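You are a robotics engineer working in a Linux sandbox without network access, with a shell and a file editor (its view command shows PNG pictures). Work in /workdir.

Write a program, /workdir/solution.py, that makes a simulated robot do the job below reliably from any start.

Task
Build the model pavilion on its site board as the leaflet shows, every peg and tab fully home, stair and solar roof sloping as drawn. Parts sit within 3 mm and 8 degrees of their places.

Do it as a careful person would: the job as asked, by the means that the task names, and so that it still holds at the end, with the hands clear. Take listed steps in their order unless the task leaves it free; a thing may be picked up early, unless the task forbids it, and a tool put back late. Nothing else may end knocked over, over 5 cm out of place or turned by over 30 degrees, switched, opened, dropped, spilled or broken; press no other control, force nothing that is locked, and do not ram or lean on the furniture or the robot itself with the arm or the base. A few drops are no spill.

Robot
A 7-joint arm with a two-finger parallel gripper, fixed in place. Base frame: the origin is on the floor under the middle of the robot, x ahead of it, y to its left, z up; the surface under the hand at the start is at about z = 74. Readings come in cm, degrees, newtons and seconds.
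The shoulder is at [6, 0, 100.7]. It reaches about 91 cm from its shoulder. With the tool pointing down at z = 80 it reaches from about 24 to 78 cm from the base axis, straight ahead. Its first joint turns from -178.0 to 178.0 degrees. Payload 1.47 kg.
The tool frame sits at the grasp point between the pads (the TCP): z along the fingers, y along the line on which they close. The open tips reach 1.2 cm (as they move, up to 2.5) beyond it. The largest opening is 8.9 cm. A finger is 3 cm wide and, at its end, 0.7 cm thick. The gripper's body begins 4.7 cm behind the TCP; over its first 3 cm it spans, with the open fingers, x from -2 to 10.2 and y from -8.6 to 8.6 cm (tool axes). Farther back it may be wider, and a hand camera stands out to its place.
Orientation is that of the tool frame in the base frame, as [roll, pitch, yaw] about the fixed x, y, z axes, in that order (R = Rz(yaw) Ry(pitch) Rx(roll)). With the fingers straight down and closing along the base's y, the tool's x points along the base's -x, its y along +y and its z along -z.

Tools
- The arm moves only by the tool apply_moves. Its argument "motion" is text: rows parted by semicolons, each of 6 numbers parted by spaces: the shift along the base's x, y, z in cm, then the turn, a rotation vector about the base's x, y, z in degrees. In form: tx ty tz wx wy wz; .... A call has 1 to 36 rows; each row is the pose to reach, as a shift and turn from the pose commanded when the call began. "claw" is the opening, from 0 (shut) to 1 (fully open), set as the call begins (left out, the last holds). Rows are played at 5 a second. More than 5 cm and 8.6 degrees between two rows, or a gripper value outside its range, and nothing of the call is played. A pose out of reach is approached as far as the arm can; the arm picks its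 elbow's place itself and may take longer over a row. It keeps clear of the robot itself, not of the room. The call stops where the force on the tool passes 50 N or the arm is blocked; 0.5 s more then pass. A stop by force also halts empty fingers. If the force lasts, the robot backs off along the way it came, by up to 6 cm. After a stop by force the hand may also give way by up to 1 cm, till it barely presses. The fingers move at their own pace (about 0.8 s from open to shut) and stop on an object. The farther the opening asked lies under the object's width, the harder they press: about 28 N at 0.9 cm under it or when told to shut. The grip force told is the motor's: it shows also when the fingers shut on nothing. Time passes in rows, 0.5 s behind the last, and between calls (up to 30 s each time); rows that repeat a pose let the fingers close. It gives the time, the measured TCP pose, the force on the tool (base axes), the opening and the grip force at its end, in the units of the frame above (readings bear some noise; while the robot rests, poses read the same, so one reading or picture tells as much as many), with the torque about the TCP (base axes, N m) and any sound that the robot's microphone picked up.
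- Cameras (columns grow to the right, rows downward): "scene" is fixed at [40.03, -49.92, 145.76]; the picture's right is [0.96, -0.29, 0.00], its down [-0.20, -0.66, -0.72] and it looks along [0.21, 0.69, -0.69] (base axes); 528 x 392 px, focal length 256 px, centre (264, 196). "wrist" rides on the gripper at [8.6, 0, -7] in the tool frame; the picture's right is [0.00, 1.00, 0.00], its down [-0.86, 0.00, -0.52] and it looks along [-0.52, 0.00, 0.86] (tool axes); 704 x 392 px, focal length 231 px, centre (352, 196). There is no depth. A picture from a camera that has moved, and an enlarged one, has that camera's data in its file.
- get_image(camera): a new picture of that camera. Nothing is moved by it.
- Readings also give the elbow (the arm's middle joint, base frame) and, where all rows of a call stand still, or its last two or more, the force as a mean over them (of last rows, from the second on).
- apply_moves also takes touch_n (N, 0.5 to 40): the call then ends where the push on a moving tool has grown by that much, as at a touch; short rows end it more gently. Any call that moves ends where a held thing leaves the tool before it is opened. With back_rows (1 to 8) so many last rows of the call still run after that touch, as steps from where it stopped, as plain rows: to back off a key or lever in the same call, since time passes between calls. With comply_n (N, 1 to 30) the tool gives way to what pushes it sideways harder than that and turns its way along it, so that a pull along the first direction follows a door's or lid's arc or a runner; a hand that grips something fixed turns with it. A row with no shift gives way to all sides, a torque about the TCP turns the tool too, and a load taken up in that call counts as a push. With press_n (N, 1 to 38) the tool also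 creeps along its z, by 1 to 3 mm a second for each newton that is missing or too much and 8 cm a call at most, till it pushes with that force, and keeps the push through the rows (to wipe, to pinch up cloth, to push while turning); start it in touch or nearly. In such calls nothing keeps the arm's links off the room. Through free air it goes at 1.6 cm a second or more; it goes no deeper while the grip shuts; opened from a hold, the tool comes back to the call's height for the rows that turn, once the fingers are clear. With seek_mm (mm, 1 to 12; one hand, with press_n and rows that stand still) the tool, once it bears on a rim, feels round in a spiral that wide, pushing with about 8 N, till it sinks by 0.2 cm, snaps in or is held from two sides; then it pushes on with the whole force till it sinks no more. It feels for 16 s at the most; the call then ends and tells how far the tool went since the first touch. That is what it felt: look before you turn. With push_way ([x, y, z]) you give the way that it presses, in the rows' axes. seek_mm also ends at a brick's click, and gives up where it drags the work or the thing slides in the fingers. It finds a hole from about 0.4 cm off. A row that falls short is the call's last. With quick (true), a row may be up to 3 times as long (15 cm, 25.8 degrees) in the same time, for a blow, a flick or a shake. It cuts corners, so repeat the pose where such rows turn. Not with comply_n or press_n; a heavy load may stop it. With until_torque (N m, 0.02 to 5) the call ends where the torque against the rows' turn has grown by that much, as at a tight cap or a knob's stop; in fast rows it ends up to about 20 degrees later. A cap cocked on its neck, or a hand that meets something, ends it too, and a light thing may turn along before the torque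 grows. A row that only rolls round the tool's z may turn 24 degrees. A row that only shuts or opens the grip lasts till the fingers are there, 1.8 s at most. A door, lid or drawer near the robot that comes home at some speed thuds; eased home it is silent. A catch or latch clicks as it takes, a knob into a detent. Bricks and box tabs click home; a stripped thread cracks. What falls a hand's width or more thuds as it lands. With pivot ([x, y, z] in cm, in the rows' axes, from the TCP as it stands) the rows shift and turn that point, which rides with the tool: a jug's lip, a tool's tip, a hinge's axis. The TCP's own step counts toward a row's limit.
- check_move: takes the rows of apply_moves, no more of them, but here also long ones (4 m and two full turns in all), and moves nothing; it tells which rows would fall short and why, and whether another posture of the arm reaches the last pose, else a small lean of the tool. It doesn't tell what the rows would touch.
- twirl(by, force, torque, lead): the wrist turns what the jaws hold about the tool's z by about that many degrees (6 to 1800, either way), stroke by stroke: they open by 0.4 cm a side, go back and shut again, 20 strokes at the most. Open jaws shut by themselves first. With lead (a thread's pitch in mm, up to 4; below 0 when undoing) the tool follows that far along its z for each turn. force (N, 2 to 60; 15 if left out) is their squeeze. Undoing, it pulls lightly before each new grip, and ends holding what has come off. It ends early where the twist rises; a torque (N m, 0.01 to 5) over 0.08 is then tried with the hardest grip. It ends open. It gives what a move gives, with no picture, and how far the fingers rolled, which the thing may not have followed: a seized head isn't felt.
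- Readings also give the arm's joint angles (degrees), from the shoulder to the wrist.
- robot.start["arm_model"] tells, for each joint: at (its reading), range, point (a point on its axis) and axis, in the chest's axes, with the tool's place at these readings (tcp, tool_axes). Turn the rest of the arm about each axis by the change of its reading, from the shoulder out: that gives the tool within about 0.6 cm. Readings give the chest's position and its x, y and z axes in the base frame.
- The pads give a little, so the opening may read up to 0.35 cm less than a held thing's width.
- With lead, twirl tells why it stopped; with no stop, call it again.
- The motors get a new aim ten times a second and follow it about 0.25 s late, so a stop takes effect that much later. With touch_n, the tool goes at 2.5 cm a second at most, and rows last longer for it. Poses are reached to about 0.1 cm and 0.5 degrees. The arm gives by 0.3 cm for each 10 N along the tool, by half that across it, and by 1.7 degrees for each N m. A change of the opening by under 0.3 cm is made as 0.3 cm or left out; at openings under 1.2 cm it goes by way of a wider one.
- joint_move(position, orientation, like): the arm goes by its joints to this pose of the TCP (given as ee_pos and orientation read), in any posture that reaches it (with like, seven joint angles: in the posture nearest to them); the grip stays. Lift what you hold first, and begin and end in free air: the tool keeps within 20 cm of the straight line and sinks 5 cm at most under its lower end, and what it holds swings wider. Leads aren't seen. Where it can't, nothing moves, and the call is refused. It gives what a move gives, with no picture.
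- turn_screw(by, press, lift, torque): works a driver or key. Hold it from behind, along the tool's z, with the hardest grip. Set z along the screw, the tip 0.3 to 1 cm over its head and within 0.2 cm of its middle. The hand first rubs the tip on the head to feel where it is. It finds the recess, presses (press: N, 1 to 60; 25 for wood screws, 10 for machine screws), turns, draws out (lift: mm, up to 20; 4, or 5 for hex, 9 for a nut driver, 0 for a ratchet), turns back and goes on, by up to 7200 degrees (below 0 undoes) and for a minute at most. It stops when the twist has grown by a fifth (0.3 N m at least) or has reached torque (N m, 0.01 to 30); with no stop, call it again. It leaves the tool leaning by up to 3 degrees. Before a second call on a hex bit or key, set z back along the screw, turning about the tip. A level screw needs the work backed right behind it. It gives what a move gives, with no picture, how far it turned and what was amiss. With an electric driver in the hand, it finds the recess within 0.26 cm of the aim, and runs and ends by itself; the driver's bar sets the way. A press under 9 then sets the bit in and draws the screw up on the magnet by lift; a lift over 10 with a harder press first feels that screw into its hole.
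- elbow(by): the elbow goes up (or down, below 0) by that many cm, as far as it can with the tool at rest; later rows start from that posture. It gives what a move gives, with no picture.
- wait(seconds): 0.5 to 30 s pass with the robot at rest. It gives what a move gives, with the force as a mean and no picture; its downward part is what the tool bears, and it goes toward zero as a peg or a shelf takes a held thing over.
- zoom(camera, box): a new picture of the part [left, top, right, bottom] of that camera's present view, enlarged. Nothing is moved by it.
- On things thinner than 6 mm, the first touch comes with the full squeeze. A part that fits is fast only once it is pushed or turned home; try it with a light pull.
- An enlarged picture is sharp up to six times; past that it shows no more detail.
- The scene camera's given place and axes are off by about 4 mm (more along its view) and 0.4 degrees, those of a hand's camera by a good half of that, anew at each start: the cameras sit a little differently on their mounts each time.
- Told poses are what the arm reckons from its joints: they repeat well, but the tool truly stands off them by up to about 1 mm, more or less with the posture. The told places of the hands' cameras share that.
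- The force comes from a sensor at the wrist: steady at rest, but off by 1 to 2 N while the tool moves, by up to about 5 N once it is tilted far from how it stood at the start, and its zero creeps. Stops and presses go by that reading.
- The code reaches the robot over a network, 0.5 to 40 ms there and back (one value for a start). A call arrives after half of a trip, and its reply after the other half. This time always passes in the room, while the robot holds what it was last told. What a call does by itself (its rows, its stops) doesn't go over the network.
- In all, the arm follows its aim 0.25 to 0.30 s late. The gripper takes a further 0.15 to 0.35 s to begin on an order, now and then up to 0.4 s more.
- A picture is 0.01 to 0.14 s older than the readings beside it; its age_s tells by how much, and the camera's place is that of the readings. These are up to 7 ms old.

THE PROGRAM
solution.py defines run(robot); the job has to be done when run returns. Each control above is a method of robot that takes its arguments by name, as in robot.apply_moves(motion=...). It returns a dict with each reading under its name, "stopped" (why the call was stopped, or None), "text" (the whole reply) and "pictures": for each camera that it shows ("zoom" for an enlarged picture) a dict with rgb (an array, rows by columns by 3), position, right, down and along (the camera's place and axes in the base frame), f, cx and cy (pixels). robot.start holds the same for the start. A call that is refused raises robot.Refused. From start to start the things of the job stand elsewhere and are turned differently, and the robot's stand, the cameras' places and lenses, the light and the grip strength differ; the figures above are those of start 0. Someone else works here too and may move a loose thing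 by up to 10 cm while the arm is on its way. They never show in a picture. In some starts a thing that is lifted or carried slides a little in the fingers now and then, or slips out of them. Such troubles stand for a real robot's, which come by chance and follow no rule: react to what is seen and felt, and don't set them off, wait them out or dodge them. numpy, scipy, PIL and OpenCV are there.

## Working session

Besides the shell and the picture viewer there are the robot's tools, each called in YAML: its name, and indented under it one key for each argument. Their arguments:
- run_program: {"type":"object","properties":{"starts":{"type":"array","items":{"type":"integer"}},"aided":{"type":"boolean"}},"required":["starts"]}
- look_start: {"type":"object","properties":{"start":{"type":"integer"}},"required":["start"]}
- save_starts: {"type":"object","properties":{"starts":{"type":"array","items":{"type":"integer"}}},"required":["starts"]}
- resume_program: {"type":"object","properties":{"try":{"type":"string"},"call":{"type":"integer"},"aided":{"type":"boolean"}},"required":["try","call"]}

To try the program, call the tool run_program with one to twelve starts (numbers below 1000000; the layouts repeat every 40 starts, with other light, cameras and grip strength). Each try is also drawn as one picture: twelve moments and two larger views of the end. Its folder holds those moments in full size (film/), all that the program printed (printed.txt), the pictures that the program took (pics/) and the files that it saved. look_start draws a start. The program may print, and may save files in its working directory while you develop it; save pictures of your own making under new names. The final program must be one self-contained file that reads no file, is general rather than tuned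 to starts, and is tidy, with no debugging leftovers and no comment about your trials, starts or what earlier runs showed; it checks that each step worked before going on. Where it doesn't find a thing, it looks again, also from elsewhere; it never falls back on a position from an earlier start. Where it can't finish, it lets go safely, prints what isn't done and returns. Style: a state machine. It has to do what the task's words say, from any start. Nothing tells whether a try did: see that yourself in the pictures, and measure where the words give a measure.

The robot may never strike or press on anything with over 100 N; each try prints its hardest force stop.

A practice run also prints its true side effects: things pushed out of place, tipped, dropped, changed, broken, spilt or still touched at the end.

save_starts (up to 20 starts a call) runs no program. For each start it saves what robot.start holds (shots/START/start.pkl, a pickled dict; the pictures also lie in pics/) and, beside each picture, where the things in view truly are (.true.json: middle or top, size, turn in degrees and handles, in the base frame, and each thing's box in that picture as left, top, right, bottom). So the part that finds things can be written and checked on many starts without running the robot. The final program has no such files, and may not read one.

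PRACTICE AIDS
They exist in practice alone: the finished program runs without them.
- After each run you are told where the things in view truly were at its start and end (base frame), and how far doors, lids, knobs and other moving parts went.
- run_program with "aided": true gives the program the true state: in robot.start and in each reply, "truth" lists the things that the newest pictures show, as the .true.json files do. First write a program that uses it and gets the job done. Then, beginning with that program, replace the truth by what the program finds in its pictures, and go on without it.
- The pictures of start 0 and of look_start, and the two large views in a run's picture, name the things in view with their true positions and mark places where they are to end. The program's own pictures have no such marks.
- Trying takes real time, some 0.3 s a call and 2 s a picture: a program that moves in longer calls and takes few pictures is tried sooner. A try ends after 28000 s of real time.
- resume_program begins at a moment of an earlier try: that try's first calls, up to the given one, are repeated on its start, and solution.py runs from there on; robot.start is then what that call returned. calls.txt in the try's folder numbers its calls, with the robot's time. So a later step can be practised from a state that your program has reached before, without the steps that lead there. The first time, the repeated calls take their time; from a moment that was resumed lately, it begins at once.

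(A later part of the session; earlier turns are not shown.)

```bash
cd /workdir && cat src/e_find.py; cat src/g_scene.py
```

```text
# ---------------------------------------------------------------- finding things
LIKELY, SURE = 0.9, 1.35     # merits of a find: its share of fitting colour plus its share of fitting edges
CLEAR = 0.62                 # the least share of fitting edges of a thing that is there
STILL = np.array([0.15, 0.15, 0.1, 1.5, 1.5, 2.0])      # spread for a thing that was measured before


def dropped(points, eye, z):
    """Where the lines from the eye through the points meet that height."""
    return eye + (points - eye) * (z - eye[2]) / np.minimum(points[:, 2:] - eye[2], -0.5)


def loose_spread(kind, leaning):
    """How far a pose that came from colours alone may be off."""
    large = kind.shape.radius > 7
    lean = (4.0 if large else 7.0) if leaning else (0.5 if large else 4.0)
    return np.array([0.3, 0.3, 0.4 if leaning else 0.15, lean, lean, min(8.0, 30 / kind.shape.radius)])


def unlike(things, degrees, count):
    """The first so many of the things that are turned from each other by more than that."""
    found = []
    for thing in things:
        if len(found) < count and all(apart(thing.kind, thing.T, other.T)[1] > degrees for other in found):
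            found.append(thing)
    return found


class Table:
    """The table's top: its height and its outline as far as it was seen."""

    def __init__(self, z, pictures, corner):
        self.z = z
        wood = np.max([p.flatten(p.map('table') * p.unhidden, np.r_[corner, z], 1.0, (240, 240)) for p in pictures], 0)
        wood = cv2.morphologyEx((wood > 0.6).astype(np.uint8), cv2.MORPH_OPEN, np.ones((3, 3)))
        wood = cv2.morphologyEx(cv2.morphologyEx(wood, cv2.MORPH_CLOSE, np.ones((5, 5))), cv2.MORPH_OPEN, np.ones((6, 6)))
        patches = sorted(cv2.findContours(wood, cv2.RETR_EXTERNAL, cv2.CHAIN_APPROX_SIMPLE)[0], key=cv2.contourArea)
        large = [p for p in patches if cv2.contourArea(p) > 0.3 * cv2.contourArea(patches[-1])]
        self.outline = (cv2.convexHull(np.vstack(large))[:, 0] + 0.5 + corner).astype(np.float32)

    def inside(self, point):
        """How far the point lies inside the outline."""
        return cv2.pointPolygonTest(self.outline, (float(point[0]), float(point[1])), True)

    def places(self, shoulder):
        """Points spread over the part of the top that the arm can reach."""
        points = [np.r_[shoulder[:2] + radius * turn(Z, bearing)[:2, 0], self.z]
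                  for bearing in range(-90, 91, 30) for radius in (32, 62)]
        return [p for p in points if self.inside(p) > 0]

    def covers(self, picture, height=0.0):
        """The pixels that show the top, or what stands on it up to that height and juts out by half as much."""
        rim = np.vstack([along_edge(a, b, 3) for a, b in zip(self.outline, np.roll(self.outline, 1, 0))] + [self.outline])
        rim = (np.insert(rim, 2, self.z, axis=1)[:, None] + box(height, height, (0, height))).reshape(-1, 3)
        ahead = apply(inv(picture.T), rim)[:, 2] > 1
        canvas = np.zeros(picture.size[::-1], np.uint8)
        cv2.fillConvexPoly(canvas, cv2.convexHull(picture.project(rim[ahead]).astype(np.int32)), 1)
        return canvas > 0


class Finder:
    """Looks in some pictures for things that the known ones don't account for."""

    def __init__(self, pictures, table, known):
        self.pictures, self.table, self.known = pictures, table, list(known)
        self.flats = [t for t in known if t.kind in FLAT_KINDS and tilt_of(t.T) < 5]
        self.seen = {p: p.unhidden & table.covers(p, 5) for p in pictures}
        self.open = {p: self.unclaimed(p) for p in pictures}

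    def unclaimed(self, picture):
        """The pixels of a colour that neither a known thing nor the floor has there, or among edges that none has."""
        colours, edges = reduce(np.logical_or, map(picture.claim, self.known), np.zeros((2, *picture.size[::-1]), bool))
        colours = colours | ~self.table.covers(picture) & (np.maximum(picture.map('pale'), picture.map('grey')) > 0.2)
        strange = picture.edges & self.seen[picture] & colours & ~edges
        gap = 3.4 * picture.f / max(picture.eye[2] - self.table.z - 2, 12)
        return self.seen[picture] & (~colours | bridged(strange, gap) & ~edges)

    def ground(self, points):
        """The height of the table, or of the highest flat thing, under each point."""
        z = np.full(len(points), self.table.z)
        for thing in self.flats:
            low, high = thing.kind.shape.blocks[0]
            local = apply(inv(thing.T), points)
            over = ((local > low) & (local < high))[:, :2].all(1)
            z = np.where(over, np.maximum(z, thing.T[2, 3] + high[2]), z)
        return z

    def strike(self, picture, uv, over):
        """Where the pixel's ray first comes that near to the ground."""
        levels = sorted([t.T[2, 3] + t.kind.shape.blocks[0, 1, 2] for t in self.flats] + [self.table.z], reverse=True)
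        points = np.array([picture.cast(uv, z + over) for z in levels])
        return points[np.argmax(self.ground(points) > np.array(levels) - 0.01)]

    def spots(self, kind, colour):
        """Places where patches of that colour lie which may belong to the kind, the likeliest first."""
        extent = np.sort(np.ptp(kind.shape.points, axis=0))
        over = min(extent[1], np.ptp(kind.shape.points[:, 2])) / 2
        found = []
        for picture in self.pictures:
            patch = ((picture.map(colour) > 0.5) & self.open[picture]).astype(np.uint8)
            scale = picture.f / (picture.eye[2] - self.table.z - over)
            gap, sliver = (max(2, int(cm * scale)) for cm in (min(0.13 * kind.shape.radius, 0.7), 0.25))
            patch = cv2.morphologyEx(patch, cv2.MORPH_CLOSE, np.ones((gap, gap)))
            patch = cv2.morphologyEx(patch, cv2.MORPH_OPEN, np.ones((sliver + 1, sliver + 1)))
            _, _, stats, centres = cv2.connectedComponentsWithStats(patch)
            for area, centre in zip(stats[1:, cv2.CC_STAT_AREA], centres[1:]):
                spot = self.strike(picture, centre, over)
                share = area / picture.scale(spot) ** 2 / (extent[1] * extent[2] * 0.7)
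                if 0.08 < share < 8 and self.table.inside(spot) > -3:
                    found.append((min(share, 1 / share), spot))
        spots, near = [], 0.5 * kind.shape.radius + 1
        votes = [sum(v for v, other in found if np.linalg.norm(spot - other) < near) + vote for vote, spot in found]
        for i in np.argsort(votes)[::-1]:
            if all(np.linalg.norm(found[i][1] - other) > near for other in spots):
                spots.append(found[i][1])
        return spots

    def match(self, things, spot, slide):
        """Slides each thing by up to that far to where its colours fit best: (gain, share that fits, thing)."""
        kind = things[0].kind
        palette, cell = kind.shape.palette, kind.shape.radius / 18
        inner, slide = 30, int(slide / cell)
        outer = 2 * (inner + slide)
        corner = spot - np.array([1, 1, 0]) * outer / 2 * cell
        views = []
        showing = [p for p in self.pictures if p.shows(spot, -kind.shape.radius * p.scale(spot) / 2)]
        for picture in sorted(showing, key=lambda p: np.linalg.norm(p.eye - spot))[:4]:
            maps = {c: picture.flatten(picture.map(c), corner, cell, (outer, outer)) for c in palette + [kind.colour]}
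            maps[kind.colour] = cv2.morphologyEx(maps[kind.colour], cv2.MORPH_CLOSE, np.ones((3, 3)))
            seen, unclaimed = (picture.flatten(m[picture].astype(np.uint8), corner, cell, (outer, outer)).astype(np.float32)
                               for m in (self.seen, self.open))
            mine = np.max(list(maps.values()), 0)
            layers = [np.clip((4 * maps[c] + 2 * mine) / 3 - 1, -1 if c == kind.colour else -0.25, 1) * (c in COLOURS)
                      for c in palette] + [-maps[kind.colour]]
            views.append((picture.eye, [layer * unclaimed for layer in layers] + [seen]))
        found = []
        for thing in things if views else ():
            gain, area, whole = 0, 0, 1
            for eye, layers in views:
                canvas = paint(thing, eye, lambda p: (dropped(p, eye, spot[2]) - spot)[:, :2] / cell + inner, (2 * inner,) * 2)
                masks = [canvas == n + 1 for n in range(len(palette))] + [grown(canvas, 4) & (canvas == 0), canvas > 0]
                sums = [cv2.matchTemplate(layer, mask.astype(np.float32), cv2.TM_CCORR) for layer, mask in zip(layers, masks)]
                gain, area, whole = gain + sum(sums[:-1]), area + sums[-1], max(whole, masks[-1].sum())
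            row, column = np.unravel_index(np.argmax(gain), gain.shape)
            slid = Thing(kind, shifted(thing.T, np.array([column - slide, row - slide, 0]) * cell))
            found.append((float(gain[row, column]), float(gain[row, column] / max(area[row, column], 0.5 * whole)), slid))
        return sorted(found, key=lambda f: -f[0])

    def merit(self, thing):
        """How well a fitted thing suits the pictures; colour can't make up for edges that are missing."""
        colour = sum(share for _, share, _ in self.match([thing], thing.middle, 0))
        return thing.support + colour - 5 * max(CLEAR - thing.support, 0)

    def guesses(self, kind, spot):
        """The kind resting at the spot in every way; over a flat thing also with its peg sunk in."""
        step, ground = 15 if kind.shape.radius < 7 else 7.5, self.ground(spot[None])[0]
        ways = [(R, ground) for R, _ in kind.rests]
        if kind.shape.radius > 12:
            ways = [(np.eye(3), self.table.z)]
        elif ground > self.table.z:
            ways.append((np.eye(3), ground - PEG))
        for R, z in ways:
            period = 360 if abs(R[2, 2]) < 0.999 else 360 / kind.turns if kind.turns else 1
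            for yaw in np.arange(0, period, step):
                yield Thing(kind, kind.resting(turn(Z, yaw) @ R, *spot[:2], z))

    def leaning(self, matches):
        """Matches in any attitude, as of a thing that leans on another, bred from the given ones."""
        rng, kind = np.random.default_rng(0), matches[0][2].kind
        for degrees in (25, 15, 8, 4):
            tries, best = [], [thing for _, _, thing in matches[:60]]
            for parent in (best[:3] + unlike(best, 40, 4)) * 12:
                R = Rotation.from_rotvec(np.radians(rng.normal(0, degrees, 3))).as_matrix() @ parent.T[:3, :3]
                T = kind.resting(R, *parent.middle[:2], 0)
                points = apply(T, kind.shape.cloud)
                tries.append(Thing(kind, shifted(T, Z * (self.ground(points) - points[:, 2]).max())))
            matches = sorted(matches + self.match(tries, matches[0][2].middle, 1.0), key=lambda m: -m[0])
        return matches

    def possible(self, thing):
        """Whether the thing is on the table and takes no known thing's room."""
        shape = thing.kind.shape
        inner = apply(thing.T, shape.middle + 0.7 * (shape.cloud - shape.middle))
        taken = np.any([other.kind.shape.depth(apply(inv(other.T), inner)) > 0.1 for other in self.known], 0)
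        return self.table.inside(thing.middle) > -2 and taken.mean() < 0.12

    def best_of(self, fitted):
        """The thing that best suits the pictures and accounts for most edges, and its merit."""
        most = max([t.edges for t in fitted], default=0) + 1
        return max([(t, self.merit(t)) for t in fitted], default=(None, 0.0),
                   key=lambda r: r[1] + (r[0].support - 0.4) * r[0].edges / most + 0.08 * (tilt_of(r[0].T) < 20))

    def refined(self, matches, leaning):
        """The best of the unlike matches, fitted."""
        good = (t for gain, share, t in matches[:80] if share > 0.1 and gain > 0.7 * matches[0][0] and self.possible(t))
        return [fit(t, self.pictures, self.known, loose_spread(t.kind, leaning)) for t in unlike(good, 25, 6)]

    def at(self, kind, spot):
        """The best thing of that kind near the spot and its merit."""
        matches = self.match(list(self.guesses(kind, spot)), spot, 0.7 * kind.shape.radius + 1.2)
        fitted = self.refined(matches, False)
        best, merit = self.best_of(fitted)
        if (merit < LIKELY or best.support < 0.8) and kind.shape.radius < 12 and matches and matches[0][1] > 0.2:
            best, merit = self.best_of(fitted + self.refined(self.leaning(matches), True))
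        if best is None or best.support < 0.45 or kind.shape.radius > 12:
            return best, merit
        return self.confirm(max(best, fit(best, self.pictures, self.known, loose_spread(kind, True)), key=lambda t: t.support))

    def confirm(self, thing):
        """The thing measured anew, or a likelier turn of it at the same place, and its merit."""
        others = [Thing(thing.kind, thing.T @ T) for T in thing.kind.lookalikes]
        others = [t for t in others if apply(t.T, t.kind.shape.points)[:, 2].min() > self.table.z - 0.3 and self.possible(t)]
        return self.best_of([fit(t, self.pictures, self.known, STILL) for t in [thing] + others])

    def find(self, kind):
        """The best thing of that kind and its merit."""
        best = None, 0.0
        for colour in dict.fromkeys([kind.colour, kind.shape.palette[0]]):
            for spot in self.spots(kind, colour)[:6] if best[1] < LIKELY else ():
                best = max(best, self.at(kind, spot), key=lambda found: found[1])
                if best[1] > SURE:
                    break
        return best


def find_leaflet(pictures, table, shoulder):
    """The leaflet: a pale sheet that stands on the table and faces the robot."""
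    sheet = np.array([(x, 11.8 * up, 27.2 * up) for x in np.linspace(-20, 20, 11) for up in (0.03, 0.1, 0.3, 0.55, 0.8)])
    beside = np.array([(x, -1.5, 0) for x in np.linspace(-20, 20, 11)]
                      + [(x, 11.8 * up, 27.2 * up) for x in (-22.5, 22.5) for up in np.linspace(0, 0.5, 6)])
    layers = {p: ((p.map('paper') - 2 * p.map('table') + 0.3) * p.unhidden, (p.map('table') - p.map('paper')) * p.unhidden)
              for p in pictures}

    def scores(places):
        c, s = np.cos(np.radians(places[:, 2:])), np.sin(np.radians(places[:, 2:]))
        total = 0
        for i, probes in enumerate((sheet, beside)):
            x, y, z = probes.T
            points = np.dstack([places[:, :1] + c * x - s * y, places[:, 1:2] + s * x + c * y, table.z + z + 0 * c])
            for picture in pictures:
                uv = picture.project(points).astype(np.float32)
                total = total + cv2.remap(layers[picture][i], uv[..., 0], uv[..., 1], cv2.INTER_NEAREST).mean(1)
        return total

    low, high = table.outline.min(0), table.outline.max(0)
    places = np.array([(x, y, np.degrees(np.arctan2(y - shoulder[1], x - shoulder[0])) - 90 + aside)
                       for x in np.arange(low[0], high[0], 2.5) for y in np.arange(low[1], high[1], 2.5)
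                       if table.inside((x, y)) > 0 for aside in range(-70, 71, 10)])
    rng = np.random.default_rng(0)
    for scatter in (1.0, 0.6, 0.3, 0.1):
        rated = np.concatenate([scores(chunk) for chunk in np.array_split(places, len(places) // 4000 + 1)])
        best = places[np.argsort(-rated)[:20]]
        places = np.repeat(best, 60, 0) + rng.normal(size=(1200, 3)) * [1.5, 1.5, 5] * scatter
    return rated.max(), Thing(LEAFLET, level(*best[0, :2], table.z, best[0, 2]))

# ---------------------------------------------------------------- what is known of the table
TABLE_Z = 74.0
FLAT = np.array([0.25, 0.25, 0.15, 0.4, 0.4, 1.0])      # spread for the board, the racks and the slabs
BUILT = np.array([0.1, 0.1, 0.1, 0.4, 0.4, 0.7])        # and for a part that is home
SEARCH_ORDER = (FLOOR, ROOF, END_WALL, SCREEN, WALL, DOME, STAIRS, ROUND_TREE, POINTED_TREE, SOLAR, CORE, LANTERN, COLUMN)


def calibrated(board, pictures):
    """The camera's pose on its mount that makes these pictures agree on the board, and the board's pose."""
    fits = [(p, fit(board, [p], [], FLAT * 2)) for p in pictures]
    seen = [(p.told, inv(p.T) @ fitted.T) for p, fitted in fits if fitted.support > 0.45 and fitted.edges > 300]

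    def errors(x):
        mount, T = nudged(np.eye(4), x[:6]), nudged(board.T, x[6:])
        rows = [x[:6] / np.repeat([0.25, 0.005], 3), T[2, :2] / 0.001]
        for told, local in seen:
            rows.append(offset(told @ mount @ local, T) / np.repeat([0.002 * np.linalg.norm(local[:3, 3]), 0.003], 3))
        return np.concatenate(rows)

    x = least_squares(errors, np.zeros(12), loss='soft_l1').x
    return nudged(np.eye(4), x[:6]), nudged(board.T, x[6:])


def loaded(kind, places):
    """A rack or the board with parts at these places on it, as one kind."""
    solids = [(s.colour, s.points) for s in kind.shape.solids]
    solids += [(s.colour, apply(T, s.points)) for part, T in places for s in part.shape.solids]
    return Kind(kind.name, Shape(solids, kind.shape.marks, 0.4), kind.colour)


class Scene:
    """The table and the things on it. built holds the parts that are home, by their step in the leaflet."""

    def __init__(self):
        self.table = self.board = self.leaflet = None
        self.racks, self.loose, self.built = [], [], {}

    @property
    def parts(self):
        return self.loose + list(self.built.values())

    def things(self, *but):
        return [t for t in [self.board, self.leaflet] + self.racks + self.parts if t is not None and t not in but]

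    def room(self, *but):
        return Room(self.table.z, self.things(*but))

    def finder(self, pictures, *but):
        return Finder(pictures, self.table, self.things(*but))

    def forget(self, thing):
        self.racks, self.loose = ([t for t in group if t is not thing] for group in (self.racks, self.loose))
        self.built = {step: t for step, t in self.built.items() if t is not thing}

    def lacking(self):
        """The kinds of which some part isn't known, once for each such part."""
        kinds = Counter(kind for kind, _, _ in LEAFLET_STEPS) - Counter(t.kind for t in self.parts)
        return sorted(kinds.elements(), key=SEARCH_ORDER.index)

    # ------------------------------------------------------------ the model
    def host(self, step):
        """The thing that the step's part sits on."""
        return next((t for t in self.built.values() if t.kind is LEAFLET_STEPS[step][1]), self.board)

    def seat(self, step):
        return self.board.T @ LEAFLET_STEPS[step][2]

    def is_home(self, thing, step):
        seat, points = self.seat(step), thing.kind.shape.points
        shift, turned = apart(thing.kind, thing.T, seat)
        proud = (apply(aligned(thing.kind, thing.T, seat), points) - apply(seat, points))[:, 2].max()
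        return thing.kind is LEAFLET_STEPS[step][0] and shift < 0.4 and turned < 6 and proud < 0.28

    def tally(self):
        """Counts the loose parts that are home as built; returns the first step that is still to do, or None."""
        for step in range(len(LEAFLET_STEPS)):
            for thing in self.loose:
                if step not in self.built and self.is_home(thing, step):
                    self.forget(thing)
                    self.built[step] = Thing(thing.kind, self.seat(step))
        return next((step for step in range(len(LEAFLET_STEPS)) if step not in self.built), None)

    def exposed(self):
        """The steps whose parts no slab has locked in."""
        return range(max([s for s, t in self.built.items() if t.kind in (FLOOR, ROOF)], default=0), len(LEAFLET_STEPS))

    def move_board(self, T):
        self.board.T = T
        for step, thing in self.built.items():
            thing.T = self.seat(step)

    def on_board(self, thing):
        low, high = BOARD.shape.blocks[1, :, :2]
        local = apply(inv(self.board.T), thing.middle)[:2]
        return (local > low).all() and (local < high).all()

    def free_spot(self, shoulder, part):
        """A place on the bare table with room for the hand all round, within easy reach and near the part."""
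        others = self.things(part)
        grid = np.array([shoulder[:2] + r * turn(Z, a)[:2, 0] for r in range(30, 68, 3) for a in range(-120, 121, 4)])
        points = np.insert(grid, 2, 0, axis=1)
        room = np.array([self.table.inside(p) + 3 for p in grid])
        for thing in others:
            outline = cv2.convexHull(apply(thing.T, thing.kind.shape.points)[:, :2].astype(np.float32))
            room = np.minimum(room, [-cv2.pointPolygonTest(outline, (x, y), True) for x, y in grid.tolist()])
        reach = np.linalg.norm(grid - shoulder[:2], axis=1)
        away = np.linalg.norm((points - part.middle)[:, :2], axis=1)
        return grid[np.argmax(np.minimum(room, 15) - 0.12 * np.abs(reach - 48) - 0.03 * away)]

    # ------------------------------------------------------------ taking in pictures
    def find_racks(self, pictures):
        for kind, places in RACKED.items():
            places = [(part, level(x, y, 0)) for part, x, y in places if part in self.lacking()]
            if all(rack.kind is not kind for rack in self.racks):
                rack, merit = self.finder(pictures).find(loaded(kind, places))
                if merit > LIKELY:
                    self.racks.append(Thing(kind, rack.T))
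                    for part, T in places:
                        self.loose += [Thing(part, rack.T @ T)] * (part in self.lacking())

    def find_parts(self, pictures):
        """Looks for the parts that aren't known: at the seat that is next, then anywhere."""
        step = self.tally()
        if step is not None and LEAFLET_STEPS[step][0] in self.lacking():
            there = self.verify(Thing(LEAFLET_STEPS[step][0], self.seat(step)), pictures)
            self.loose += [there] if there and there.support > 0.75 else []
        failed = set()
        for kind in self.lacking():
            thing, merit = (None, 0) if kind in failed else self.finder(pictures).find(kind)
            if merit > LIKELY:
                self.loose.append(thing)
            else:
                failed.add(kind)

    @staticmethod
    def in_view(thing, picture, others):
        """Whether the picture shows most of the thing, or a good piece of a flat one."""
        outline = thing.kind.shape.outline(apply(inv(thing.T), picture.eye))
        share = len(Trace(thing, picture, others, 0).points) / len(outline)
        return share > (0.15 if thing.kind in FLAT_KINDS else 0.55)

    def verify(self, thing, pictures, *held):
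        """The thing measured anew, None if it is gone, or a copy without edges if the pictures don't show its place."""
        others = self.things(thing) + list(held)
        pictures = [p for p in pictures if p.scale(thing.middle) > 7]
        if not any(self.in_view(thing, p, others) for p in pictures):
            return Thing(thing.kind, thing.T)
        pictures = [p for p in pictures if p.shows(apply(thing.T, thing.kind.shape.cloud)).any()]
        finder, spread = Finder(pictures, self.table, others), FLAT if thing.kind in FLAT_KINDS else STILL
        near = fit(thing, pictures, others, spread)
        if near.support < 0.75:
            far = fit(thing, pictures, others, 3.5 * spread)
            if far.support > near.support + 0.1 and (far.support > 0.8 or finder.merit(far) > LIKELY):
                return far
        return near if near.support > CLEAR or finder.merit(near) > LIKELY else None

    def track(self, pictures, *held):
        """Measures the board anew where the pictures show it; False if it isn't where it was."""
        self.move_board(level(*self.board.T[:2, 3], self.table.z + BOARD_TOP, yaw_of(self.board.T)))
        board = self.verify(self.board, pictures, *held)
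        if board is not None:
            self.move_board(board.T)
        return board is not None

    def seat_in(self, pictures, step, *held):
        """The step's seat as these pictures show it, or None if the board or its host isn't where it was."""
        host = self.host(step)
        if not self.track(pictures, *held):
            return None
        seen = host if host is self.board else fit(host, pictures, self.things() + list(held), BUILT)
        if seen.edges > 250 and seen.support < 0.5:
            return None
        agrees = seen.edges > 150 and seen.support > 0.7 and apart(host.kind, seen.T, host.T)[0] < 0.25
        return (seen.T @ inv(host.T) if agrees else np.eye(4)) @ self.seat(step)

    def review(self, pictures):
        """Measures anew the racks and parts that the pictures show; forgets and returns those that seem gone."""
        gone, steps = [], {thing: step for step, thing in self.built.items()}
        for thing in self.racks + sorted(steps, key=steps.get, reverse=True) + self.loose:
            if thing in steps and steps[thing] not in self.exposed():
                continue
            seen = self.verify(thing, pictures)
            if seen is None:
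                self.forget(thing)
                gone.append(thing)
            elif thing in steps and not self.is_home(seen, steps[thing]):
                self.forget(thing)
                self.loose.append(seen)
            elif thing not in steps and (thing.support < seen.support or apart(thing.kind, thing.T, seen.T)[0] > 0.4):
                thing.T, thing.support = seen.T, seen.support
        return gone

    def update(self, pictures):
        """Brings all that is known in line with the pictures."""
        if not self.track(pictures):
            places = [(t.kind, inv(self.board.T) @ t.T) for t in self.built.values()]
            board, merit = self.finder(pictures, self.board, *self.built.values()).find(loaded(BOARD, places))
            if merit > LIKELY:
                self.move_board(board.T)
                self.track(pictures)
        gone = self.review(pictures)
        self.find_racks(pictures)
        self.find_parts(pictures)
        for thing in gone:      # it may only be hidden by a part that has been found since
            if thing.kind in self.lacking() and self.verify(thing, pictures):
                self.loose.append(thing)
```

```bash
cd /workdir && cat src/f_plan.py
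```

```text
# ---------------------------------------------------------------- keeping clear
CORNERS = np.array(list(itertools.product((0, 1), repeat=3)))


class Room:
    """The things to keep clear of."""

    def __init__(self, ground, things):
        self.ground = ground
        self.points = np.vstack([apply(t.T, t.kind.shape.cloud) for t in things])
        solids = [(t.T, s) for t in things for s in t.kind.shape.solids if len(s.planes) < 30 and s.hull.volume > 8]
        self.planes = np.reshape([np.resize(s.planes, (30, 4)) @ inv(T) for T, s in solids], (-1, 30, 4))
        self.bounds = np.reshape([(apply(T, s.points).min(0), apply(T, s.points).max(0)) for T, s in solids], (-1, 2, 3))

    def nearness(self, points, limit):
        """The least distance of the points from the table and from the large solids, up to the limit."""
        near = (self.bounds[:, 0] < points.max(0) + limit).all(1) & (self.bounds[:, 1] > points.min(0) - limit).all(1)
        planes = self.planes[near]
        distances = (planes[..., :3] @ points.T + planes[..., 3:]).max(1)
        return min(distances.min(initial=limit), points[:, 2].min() - self.ground)

    def gap(self, T, blocks, limit=2.0):
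        """The least distance of boxes in the frame T from all things, up to the limit."""
        gap = self.nearness(apply(T, blocks[:, CORNERS, np.arange(3)].reshape(-1, 3)), limit)
        if gap < 0:
            return gap
        local = apply(inv(T), self.points)
        local = local[((local > blocks[:, 0].min(0) - limit) & (local < blocks[:, 1].max(0) + limit)).all(1)]
        outside = np.maximum(np.maximum(blocks[:, None, 0] - local, local - blocks[:, None, 1]), 0)
        return min(gap, np.sqrt((outside ** 2).sum(2).min(initial=limit ** 2)))

    def screens(self, eye, point):
        """Whether a large solid stands between the eye and the point."""
        return self.nearness(np.linspace(eye, point, 32), 0.1) < 0

    def arm_gap(self, chain, q):
        """The same for the wrist and the forearm, taken as a string of balls."""
        T, joints, _ = chain.forward(q)
        balls = np.vstack([apply(T, [(0, 0, -20), (0, 0, -27)]), np.linspace(joints[5], joints[3], 6)])
        return self.nearness(balls, 12.0) - 7.0


def route(room, chain, start, goal, hand, load=None, lowest=6.5):
    """Poses from start to goal: up, round the robot over all that is in the way, and down. None if there is no way.

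    load: the pose in the tool's frame and the boxes of what the hand carries.
    """
    q0, q1 = chain.solve(start, limited=False), chain.solve(goal)
    if q0 is None or q1 is None:
        return None
    a, b = (np.array([np.linalg.norm((T[:3, 3] - chain.shoulder)[:2]), chain.bearing(T[:3, 3]), T[2, 3]]) for T in (start, goal))
    length = np.hypot(b[0] - a[0], np.radians(b[1] - a[1]) * max(a[0], b[0]))
    shares = np.linspace(0, 1, int(max(length / 2, np.abs(q1 - q0)[4:].max() / 6, 1)) + 2)
    postures = [q0 + s * (q1 - q0) for s in shares]
    turns = [start[:3, :3]] + [chain.forward(q)[0][:3, :3] for q in postures[1:-1]] + [goal[:3, :3]]
    bodies = [(np.eye(4), hand, 1.3)] + ([] if load is None else [(*load, 1.8)])

    def clear(T, far):
        low = min(apply(T @ H, blocks[:, CORNERS, np.arange(3)].reshape(-1, 3))[:, 2].min() for H, blocks, _ in bodies)
        return (low > room.ground + lowest or not far) and all(room.gap(T @ H, blocks) > gap for H, blocks, gap in bodies)

    for pull in (0, 6, 14, 24):
        path = []
        for s, R in zip(shares, turns):
            r, bearing, z = a + s * (b - a)
            r = max(r - pull * min(1, 3 * s, 3 * (1 - s)), min(r, 30))
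            T = pose(np.r_[chain.shoulder[:2] + r * turn(Z, bearing)[:2, 0], z], R)
            while T[2, 3] < room.ground + 45 and not clear(T, min(s, 1 - s) * length > 4):
                T = shifted(T, Z)
            path.append(T)
        heights = maximum_filter1d([T[2, 3] for T in path], 3)
        heights = np.minimum(np.maximum.accumulate(heights), np.maximum.accumulate(heights[::-1])[::-1])
        path = [shifted(T, Z * (z - T[2, 3])) for T, z in zip(path, heights)]
        solved = [chain.solve(T, q, limited=False) for T, q in zip(path[::2], postures[::2])]
        if heights.max() < max(a[2], b[2], room.ground + 28) + 1 and all(
                q is not None and room.arm_gap(chain, q) > 0.5 for q in solved):
            return path
    return None


# ---------------------------------------------------------------- grasps
HOVER = 6.5     # how far over a grasp the hand stops to look
STEEPEST = 77   # the tool's largest lean


@dataclass(eq=False)
class Grasp:
    G: np.ndarray       # the tool's pose in the part's frame
    width: float
    cost: float

    def like(self, other):
        return np.abs(self.G[:3, :3] - other.G[:3, :3]).max() < 0.01 and np.abs(self.G - other.G).max() < 0.7


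@dataclass(eq=False)
class Hold:
    """A grasp on a part at some pose: which of the part's like poses it is for, and how wide the fingers may open."""
    grasp: Grasp
    T: np.ndarray
    play: float
    cost: float

    @property
    def tool(self):
        return self.T @ self.grasp.G


@lru_cache(None)
def grasps_of(kind):
    """Ways to take the kind between the pads, rated by the patch that they touch."""
    found = []
    for axis, corners, bias in kind.grips:
        low, high = corners.min(0), corners.max(0)
        width, centre = (high - low)[axis], (low + high) / 2
        grid = [[centre[i]] if i == axis else np.linspace(low[i], high[i], int((high - low)[i] / 0.1) + 1) for i in range(3)]
        face = np.array(list(itertools.product(*grid)))
        for side, angle in itertools.product((1, -1), range(0, 360, 15)):
            y = side * np.eye(3)[axis]
            z = turn(y, angle) @ (X if axis == 2 else -Z)
            R = np.c_[np.cross(y, z), y, z]
            local = (face - centre) @ R
            for aside, depth in itertools.product((0, -0.5, 0.5, -1, 1, -1.5, 1.5, -2.5, 2.5), (0.35, 0.5, 0.75, 1.0, 1.4, 1.9, 2.5)):
                under = local[np.abs(local[:, 0] - aside) < 1.45]
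                if len(under) < 4:
                    continue
                tip = under[:, 2].min() + depth
                patch = under[under[:, 2] < tip + 0.01]
                if len(patch) < 4 or depth > np.ptp(patch[:, 2]) + 0.6:
                    continue
                lever = np.linalg.norm((centre + R @ patch.mean(0))[:2])
                size = np.sqrt(patch.var(0).sum())
                cost = (bias + 0.3 / min(size, 1.0) + 0.4 / min(np.ptp(patch[:, 2]) + 0.1, 1.9) + 0.3 * lever
                        + 0.35 * abs(aside - patch[:, 0].mean()))
                found.append(Grasp(pose(centre + R @ (aside, 0, tip - tip_of(width)), R), width, cost))
    return found


class Planner:
    """Chooses grasps that suit both where a part is and where it is to go. lens: the camera's place on the tool."""

    def __init__(self, chain, lens, room):
        self.chain, self.lens, self.room = chain, lens, room
        self.postures = {}
        self.least = {}     # the costs that grasps at poses are known to exceed

    def posture_cost(self, tool):
        """How awkward the pose is for the arm, at the work and over it."""
        key = (tool[:3].round(1) * [1, 1, 1, 0.1]).round(1).tobytes()
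        if key not in self.postures:
            outward = unit((tool[:3, 3] - self.chain.shoulder) * [1, 1, 0])
            q, cost = None, 0.0
            for by in (-1.5 * outward, 1.5 * outward + 11 * Z):
                q = self.chain.solve(shifted(tool, by), q)
                if q is None or self.room.arm_gap(self.chain, q) < 1:
                    cost = np.inf
                    break
                cost += (0.25 * (q[6] / 120) ** 2 + max(abs(q[6]) - 150, 0) / 8 + max(45 - q[3], q[3] - 165, 0) / 20
                         + max(25 - q[5], 0) / 10 + max(abs(q[4]) - 60, 0) / 40)
            self.postures[key] = cost
        return self.postures[key]

    def hold(self, kind, T, grasp, budget=np.inf):
        """The best way to have the hand in that grasp on the part at T, or None."""
        best, key = None, (grasp, T.tobytes())
        for like in self.like_poses(kind, T) if budget > self.least.get(key, 0) else ():
            tool = like @ grasp.G
            lean = angle_between(tool[:3, 2], -Z)
            cost = (lean / 30) ** 2 + (tool[2, 1] / 0.3) ** 2
            if lean > STEEPEST or cost >= budget or self.room.gap(tool, hand_blocks(grasp.width)[:2], 0.2) < 0.1:
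                continue
            foot = Thing(kind, like).middle
            foot[2] = apply(like, kind.shape.points)[:, 2].min() + 1.5
            cost += self.posture_cost(tool) + 1.5 * self.room.screens(apply(tool, self.lens) + 1.5 * Z, foot)
            for play in (1.3, 0.9, 0.6) if cost < budget else ():
                blocks = hand_blocks(grasp.width - 0.1, min(grasp.width + play, WIDEST))
                tips, gap = self.room.gap(tool, blocks[:2]), self.room.gap(tool, blocks[2:], 1.2)
                for up in (0.7, 2, 3.5, 5, 7) if min(tips, gap) > 0.1 else ():
                    gap = min(gap, self.room.gap(shifted(tool, up * Z), blocks, 1.2))
                total = cost + 1.3 - play + 1.5 * max(0.4 - tips, 0) + 2.5 * max(0.7 - gap, 0)
                if tips > 0.1 and gap > 0.15 and total < budget:
                    best, budget = Hold(grasp, like, play, total), total
                if gap > 0.7:
                    break
        self.least[key] = max(self.least.get(key, 0), budget - 1e-6 * bool(best))
        return best

    @staticmethod
    def like_poses(kind, T):
        """The poses that are the same as T; a round part that lies is rolled so that its y is level."""
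        if not kind.turns and abs(T[2, 2]) < 0.99:
            y = unit(np.cross(Z, T[:3, 2]))
            T = pose(T[:3, 3], np.c_[np.cross(y, T[:3, 2]), y, T[:3, 2]])
        return [T @ S for S in kind.symmetries]

    def transfer(self, kind, source, target, budget=np.inf, barred=()):
        """The best pair of holds with one grasp on the part at both poses, or None."""
        grasps = [g for g in grasps_of(kind) if g not in barred]
        ways = np.array([g.G[:3, 2] for g in grasps])
        least = np.array([g.cost for g in grasps])
        for T in (source, target):
            down = np.max([-(ways @ like[2, :3]) for like in self.like_poses(kind, T)], 0)
            lean = np.degrees(np.arccos(np.clip(down, -1, 1)))
            least += np.where(lean > STEEPEST, np.inf, (lean / 30) ** 2)
        best, itself = None, Room(-np.inf, [Thing(kind, np.eye(4))])
        for i in np.argsort(least):
            if least[i] >= budget:
                break
            if itself.gap(grasps[i].G, hand_blocks(grasps[i].width + 0.4, grasps[i].width + 1.3), 0.2) < 0.09:
                continue
            take = self.hold(kind, source, grasps[i], budget - grasps[i].cost)
            put = take and self.hold(kind, target, grasps[i], budget - grasps[i].cost - take.cost)
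            if put:
                best, budget = (take, put), grasps[i].cost + take.cost + put.cost - 0.05
        return best

    def rests(self, kind, spot):
        """The poses in which the part may be left at the spot, each after how risky it is."""
        for R, tipping in kind.rests:
            period = 360 if abs(R[2, 2]) < 0.999 else 360 / kind.turns if kind.turns else 1
            for yaw in np.arange(0, period, 45) + self.chain.bearing(spot):
                yield 10 / tipping, kind.resting(turn(Z, yaw) @ R, *spot, self.room.ground)

    def cheapest(self, kind, source, goals, barred=(), budget=np.inf):
        """The cost and the holds of the best transfer to one of the goals, which come with costs of their own."""
        best = None
        for cost, goal in sorted(goals, key=lambda g: g[0]):
            holds = self.transfer(kind, source, goal, budget - cost, barred)
            if holds:
                best, budget = holds, cost + holds[0].grasp.cost + holds[0].cost + holds[1].cost
        return budget, best

    def detour(self, kind, source, seat, spot, barred):
        """The first transfer of a way to the seat on which the part is set down at the spot and taken anew."""
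        goals, rests, tipped = [(0.0, seat)], list(self.rests(kind, spot)), []
        if not self.transfer(kind, source, source, barred=barred):
            return None
        for _ in range(3):
            onward = [(risk + self.cheapest(kind, T, goals)[0], T) for risk, T in rests]
            rests = [rest for rest, (cost, _) in zip(rests, onward) if cost == np.inf]
            goals = [goal for goal in onward if goal[0] < np.inf]
            holds = self.cheapest(kind, source, goals, barred)[1]
            if holds:
                return holds
            goals = list({T[2, :3].round(2).tobytes(): (cost, T) for cost, T in sorted(goals, key=lambda g: -g[0])}.values())
            tipped += [(cost, kind.tipped(T, turn(Z, a)[0])) for cost, T in goals for a in yaw_of(T) + np.arange(0, 360, 45)]
        tipped = [(cost + 3 * up, shifted(T, up * Z)) for cost, T in tipped for up in (0, 1, 2, 4)]
        return self.cheapest(kind, source, tipped, barred)[1]   # let go on a slant, it falls into its rest

    def haul(self, part, table):
        """Two poses between which the shut finger tips, pressed on the part's top, draw it into the open; or None."""
        corners = apply(part.T, part.kind.shape.points)
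        low, high = corners[:, 2].min(), corners[:, 2].max()
        sides = ConvexHull(corners[:, :2]).equations
        near = self.room.points[np.abs(self.room.points[:, 2] - low - 4) < 3.6]
        plumb = np.linspace(np.r_[part.middle[:2], high], np.r_[part.middle[:2], low], 40)
        top = plumb[np.argmax(part.kind.shape.depth(apply(inv(part.T), plumb)) > 0)]

        def space(shift):
            return ((near - shift)[:, :2] @ sides[:, :2].T + sides[:, 2]).max(1).min(initial=3)

        shifts = [length * turn(Z, a)[0] for a in range(0, 360, 15) for length in (2, 4, 6)]
        shifts = [s for s in shifts if table.inside(top + s) > 4 and space(s) > space(0) + 0.5
                  and all(space(share * s) > min(space(0), 0.3) - 0.1 for share in (0.25, 0.5, 0.75))]
        for shift in sorted(shifts, key=lambda s: 0.1 * np.linalg.norm(s) - space(s)):
            for lean in (0, 25, 45):
                turns = [turn(Z, twist) @ turn(Y, -lean) @ DOWN for twist in range(0, 360, 30)]
                tools = [pose(top + 1.5 * np.sin(np.radians(lean)) * Z - tip_of(0) * R[:, 2], R) for R in turns]
                tools = [T for T in tools if all(self.room.gap(shifted(T, by), hand_blocks(0)) > 0.3
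                                                 for by in (0, shift / 2, shift, 2 * Z, 5 * Z, shift + 3 * Z))]
                tool = min(tools, key=self.posture_cost, default=None)
                if tool is not None and self.posture_cost(tool) < np.inf:
                    return tool, shifted(tool, shift)
        return None
```

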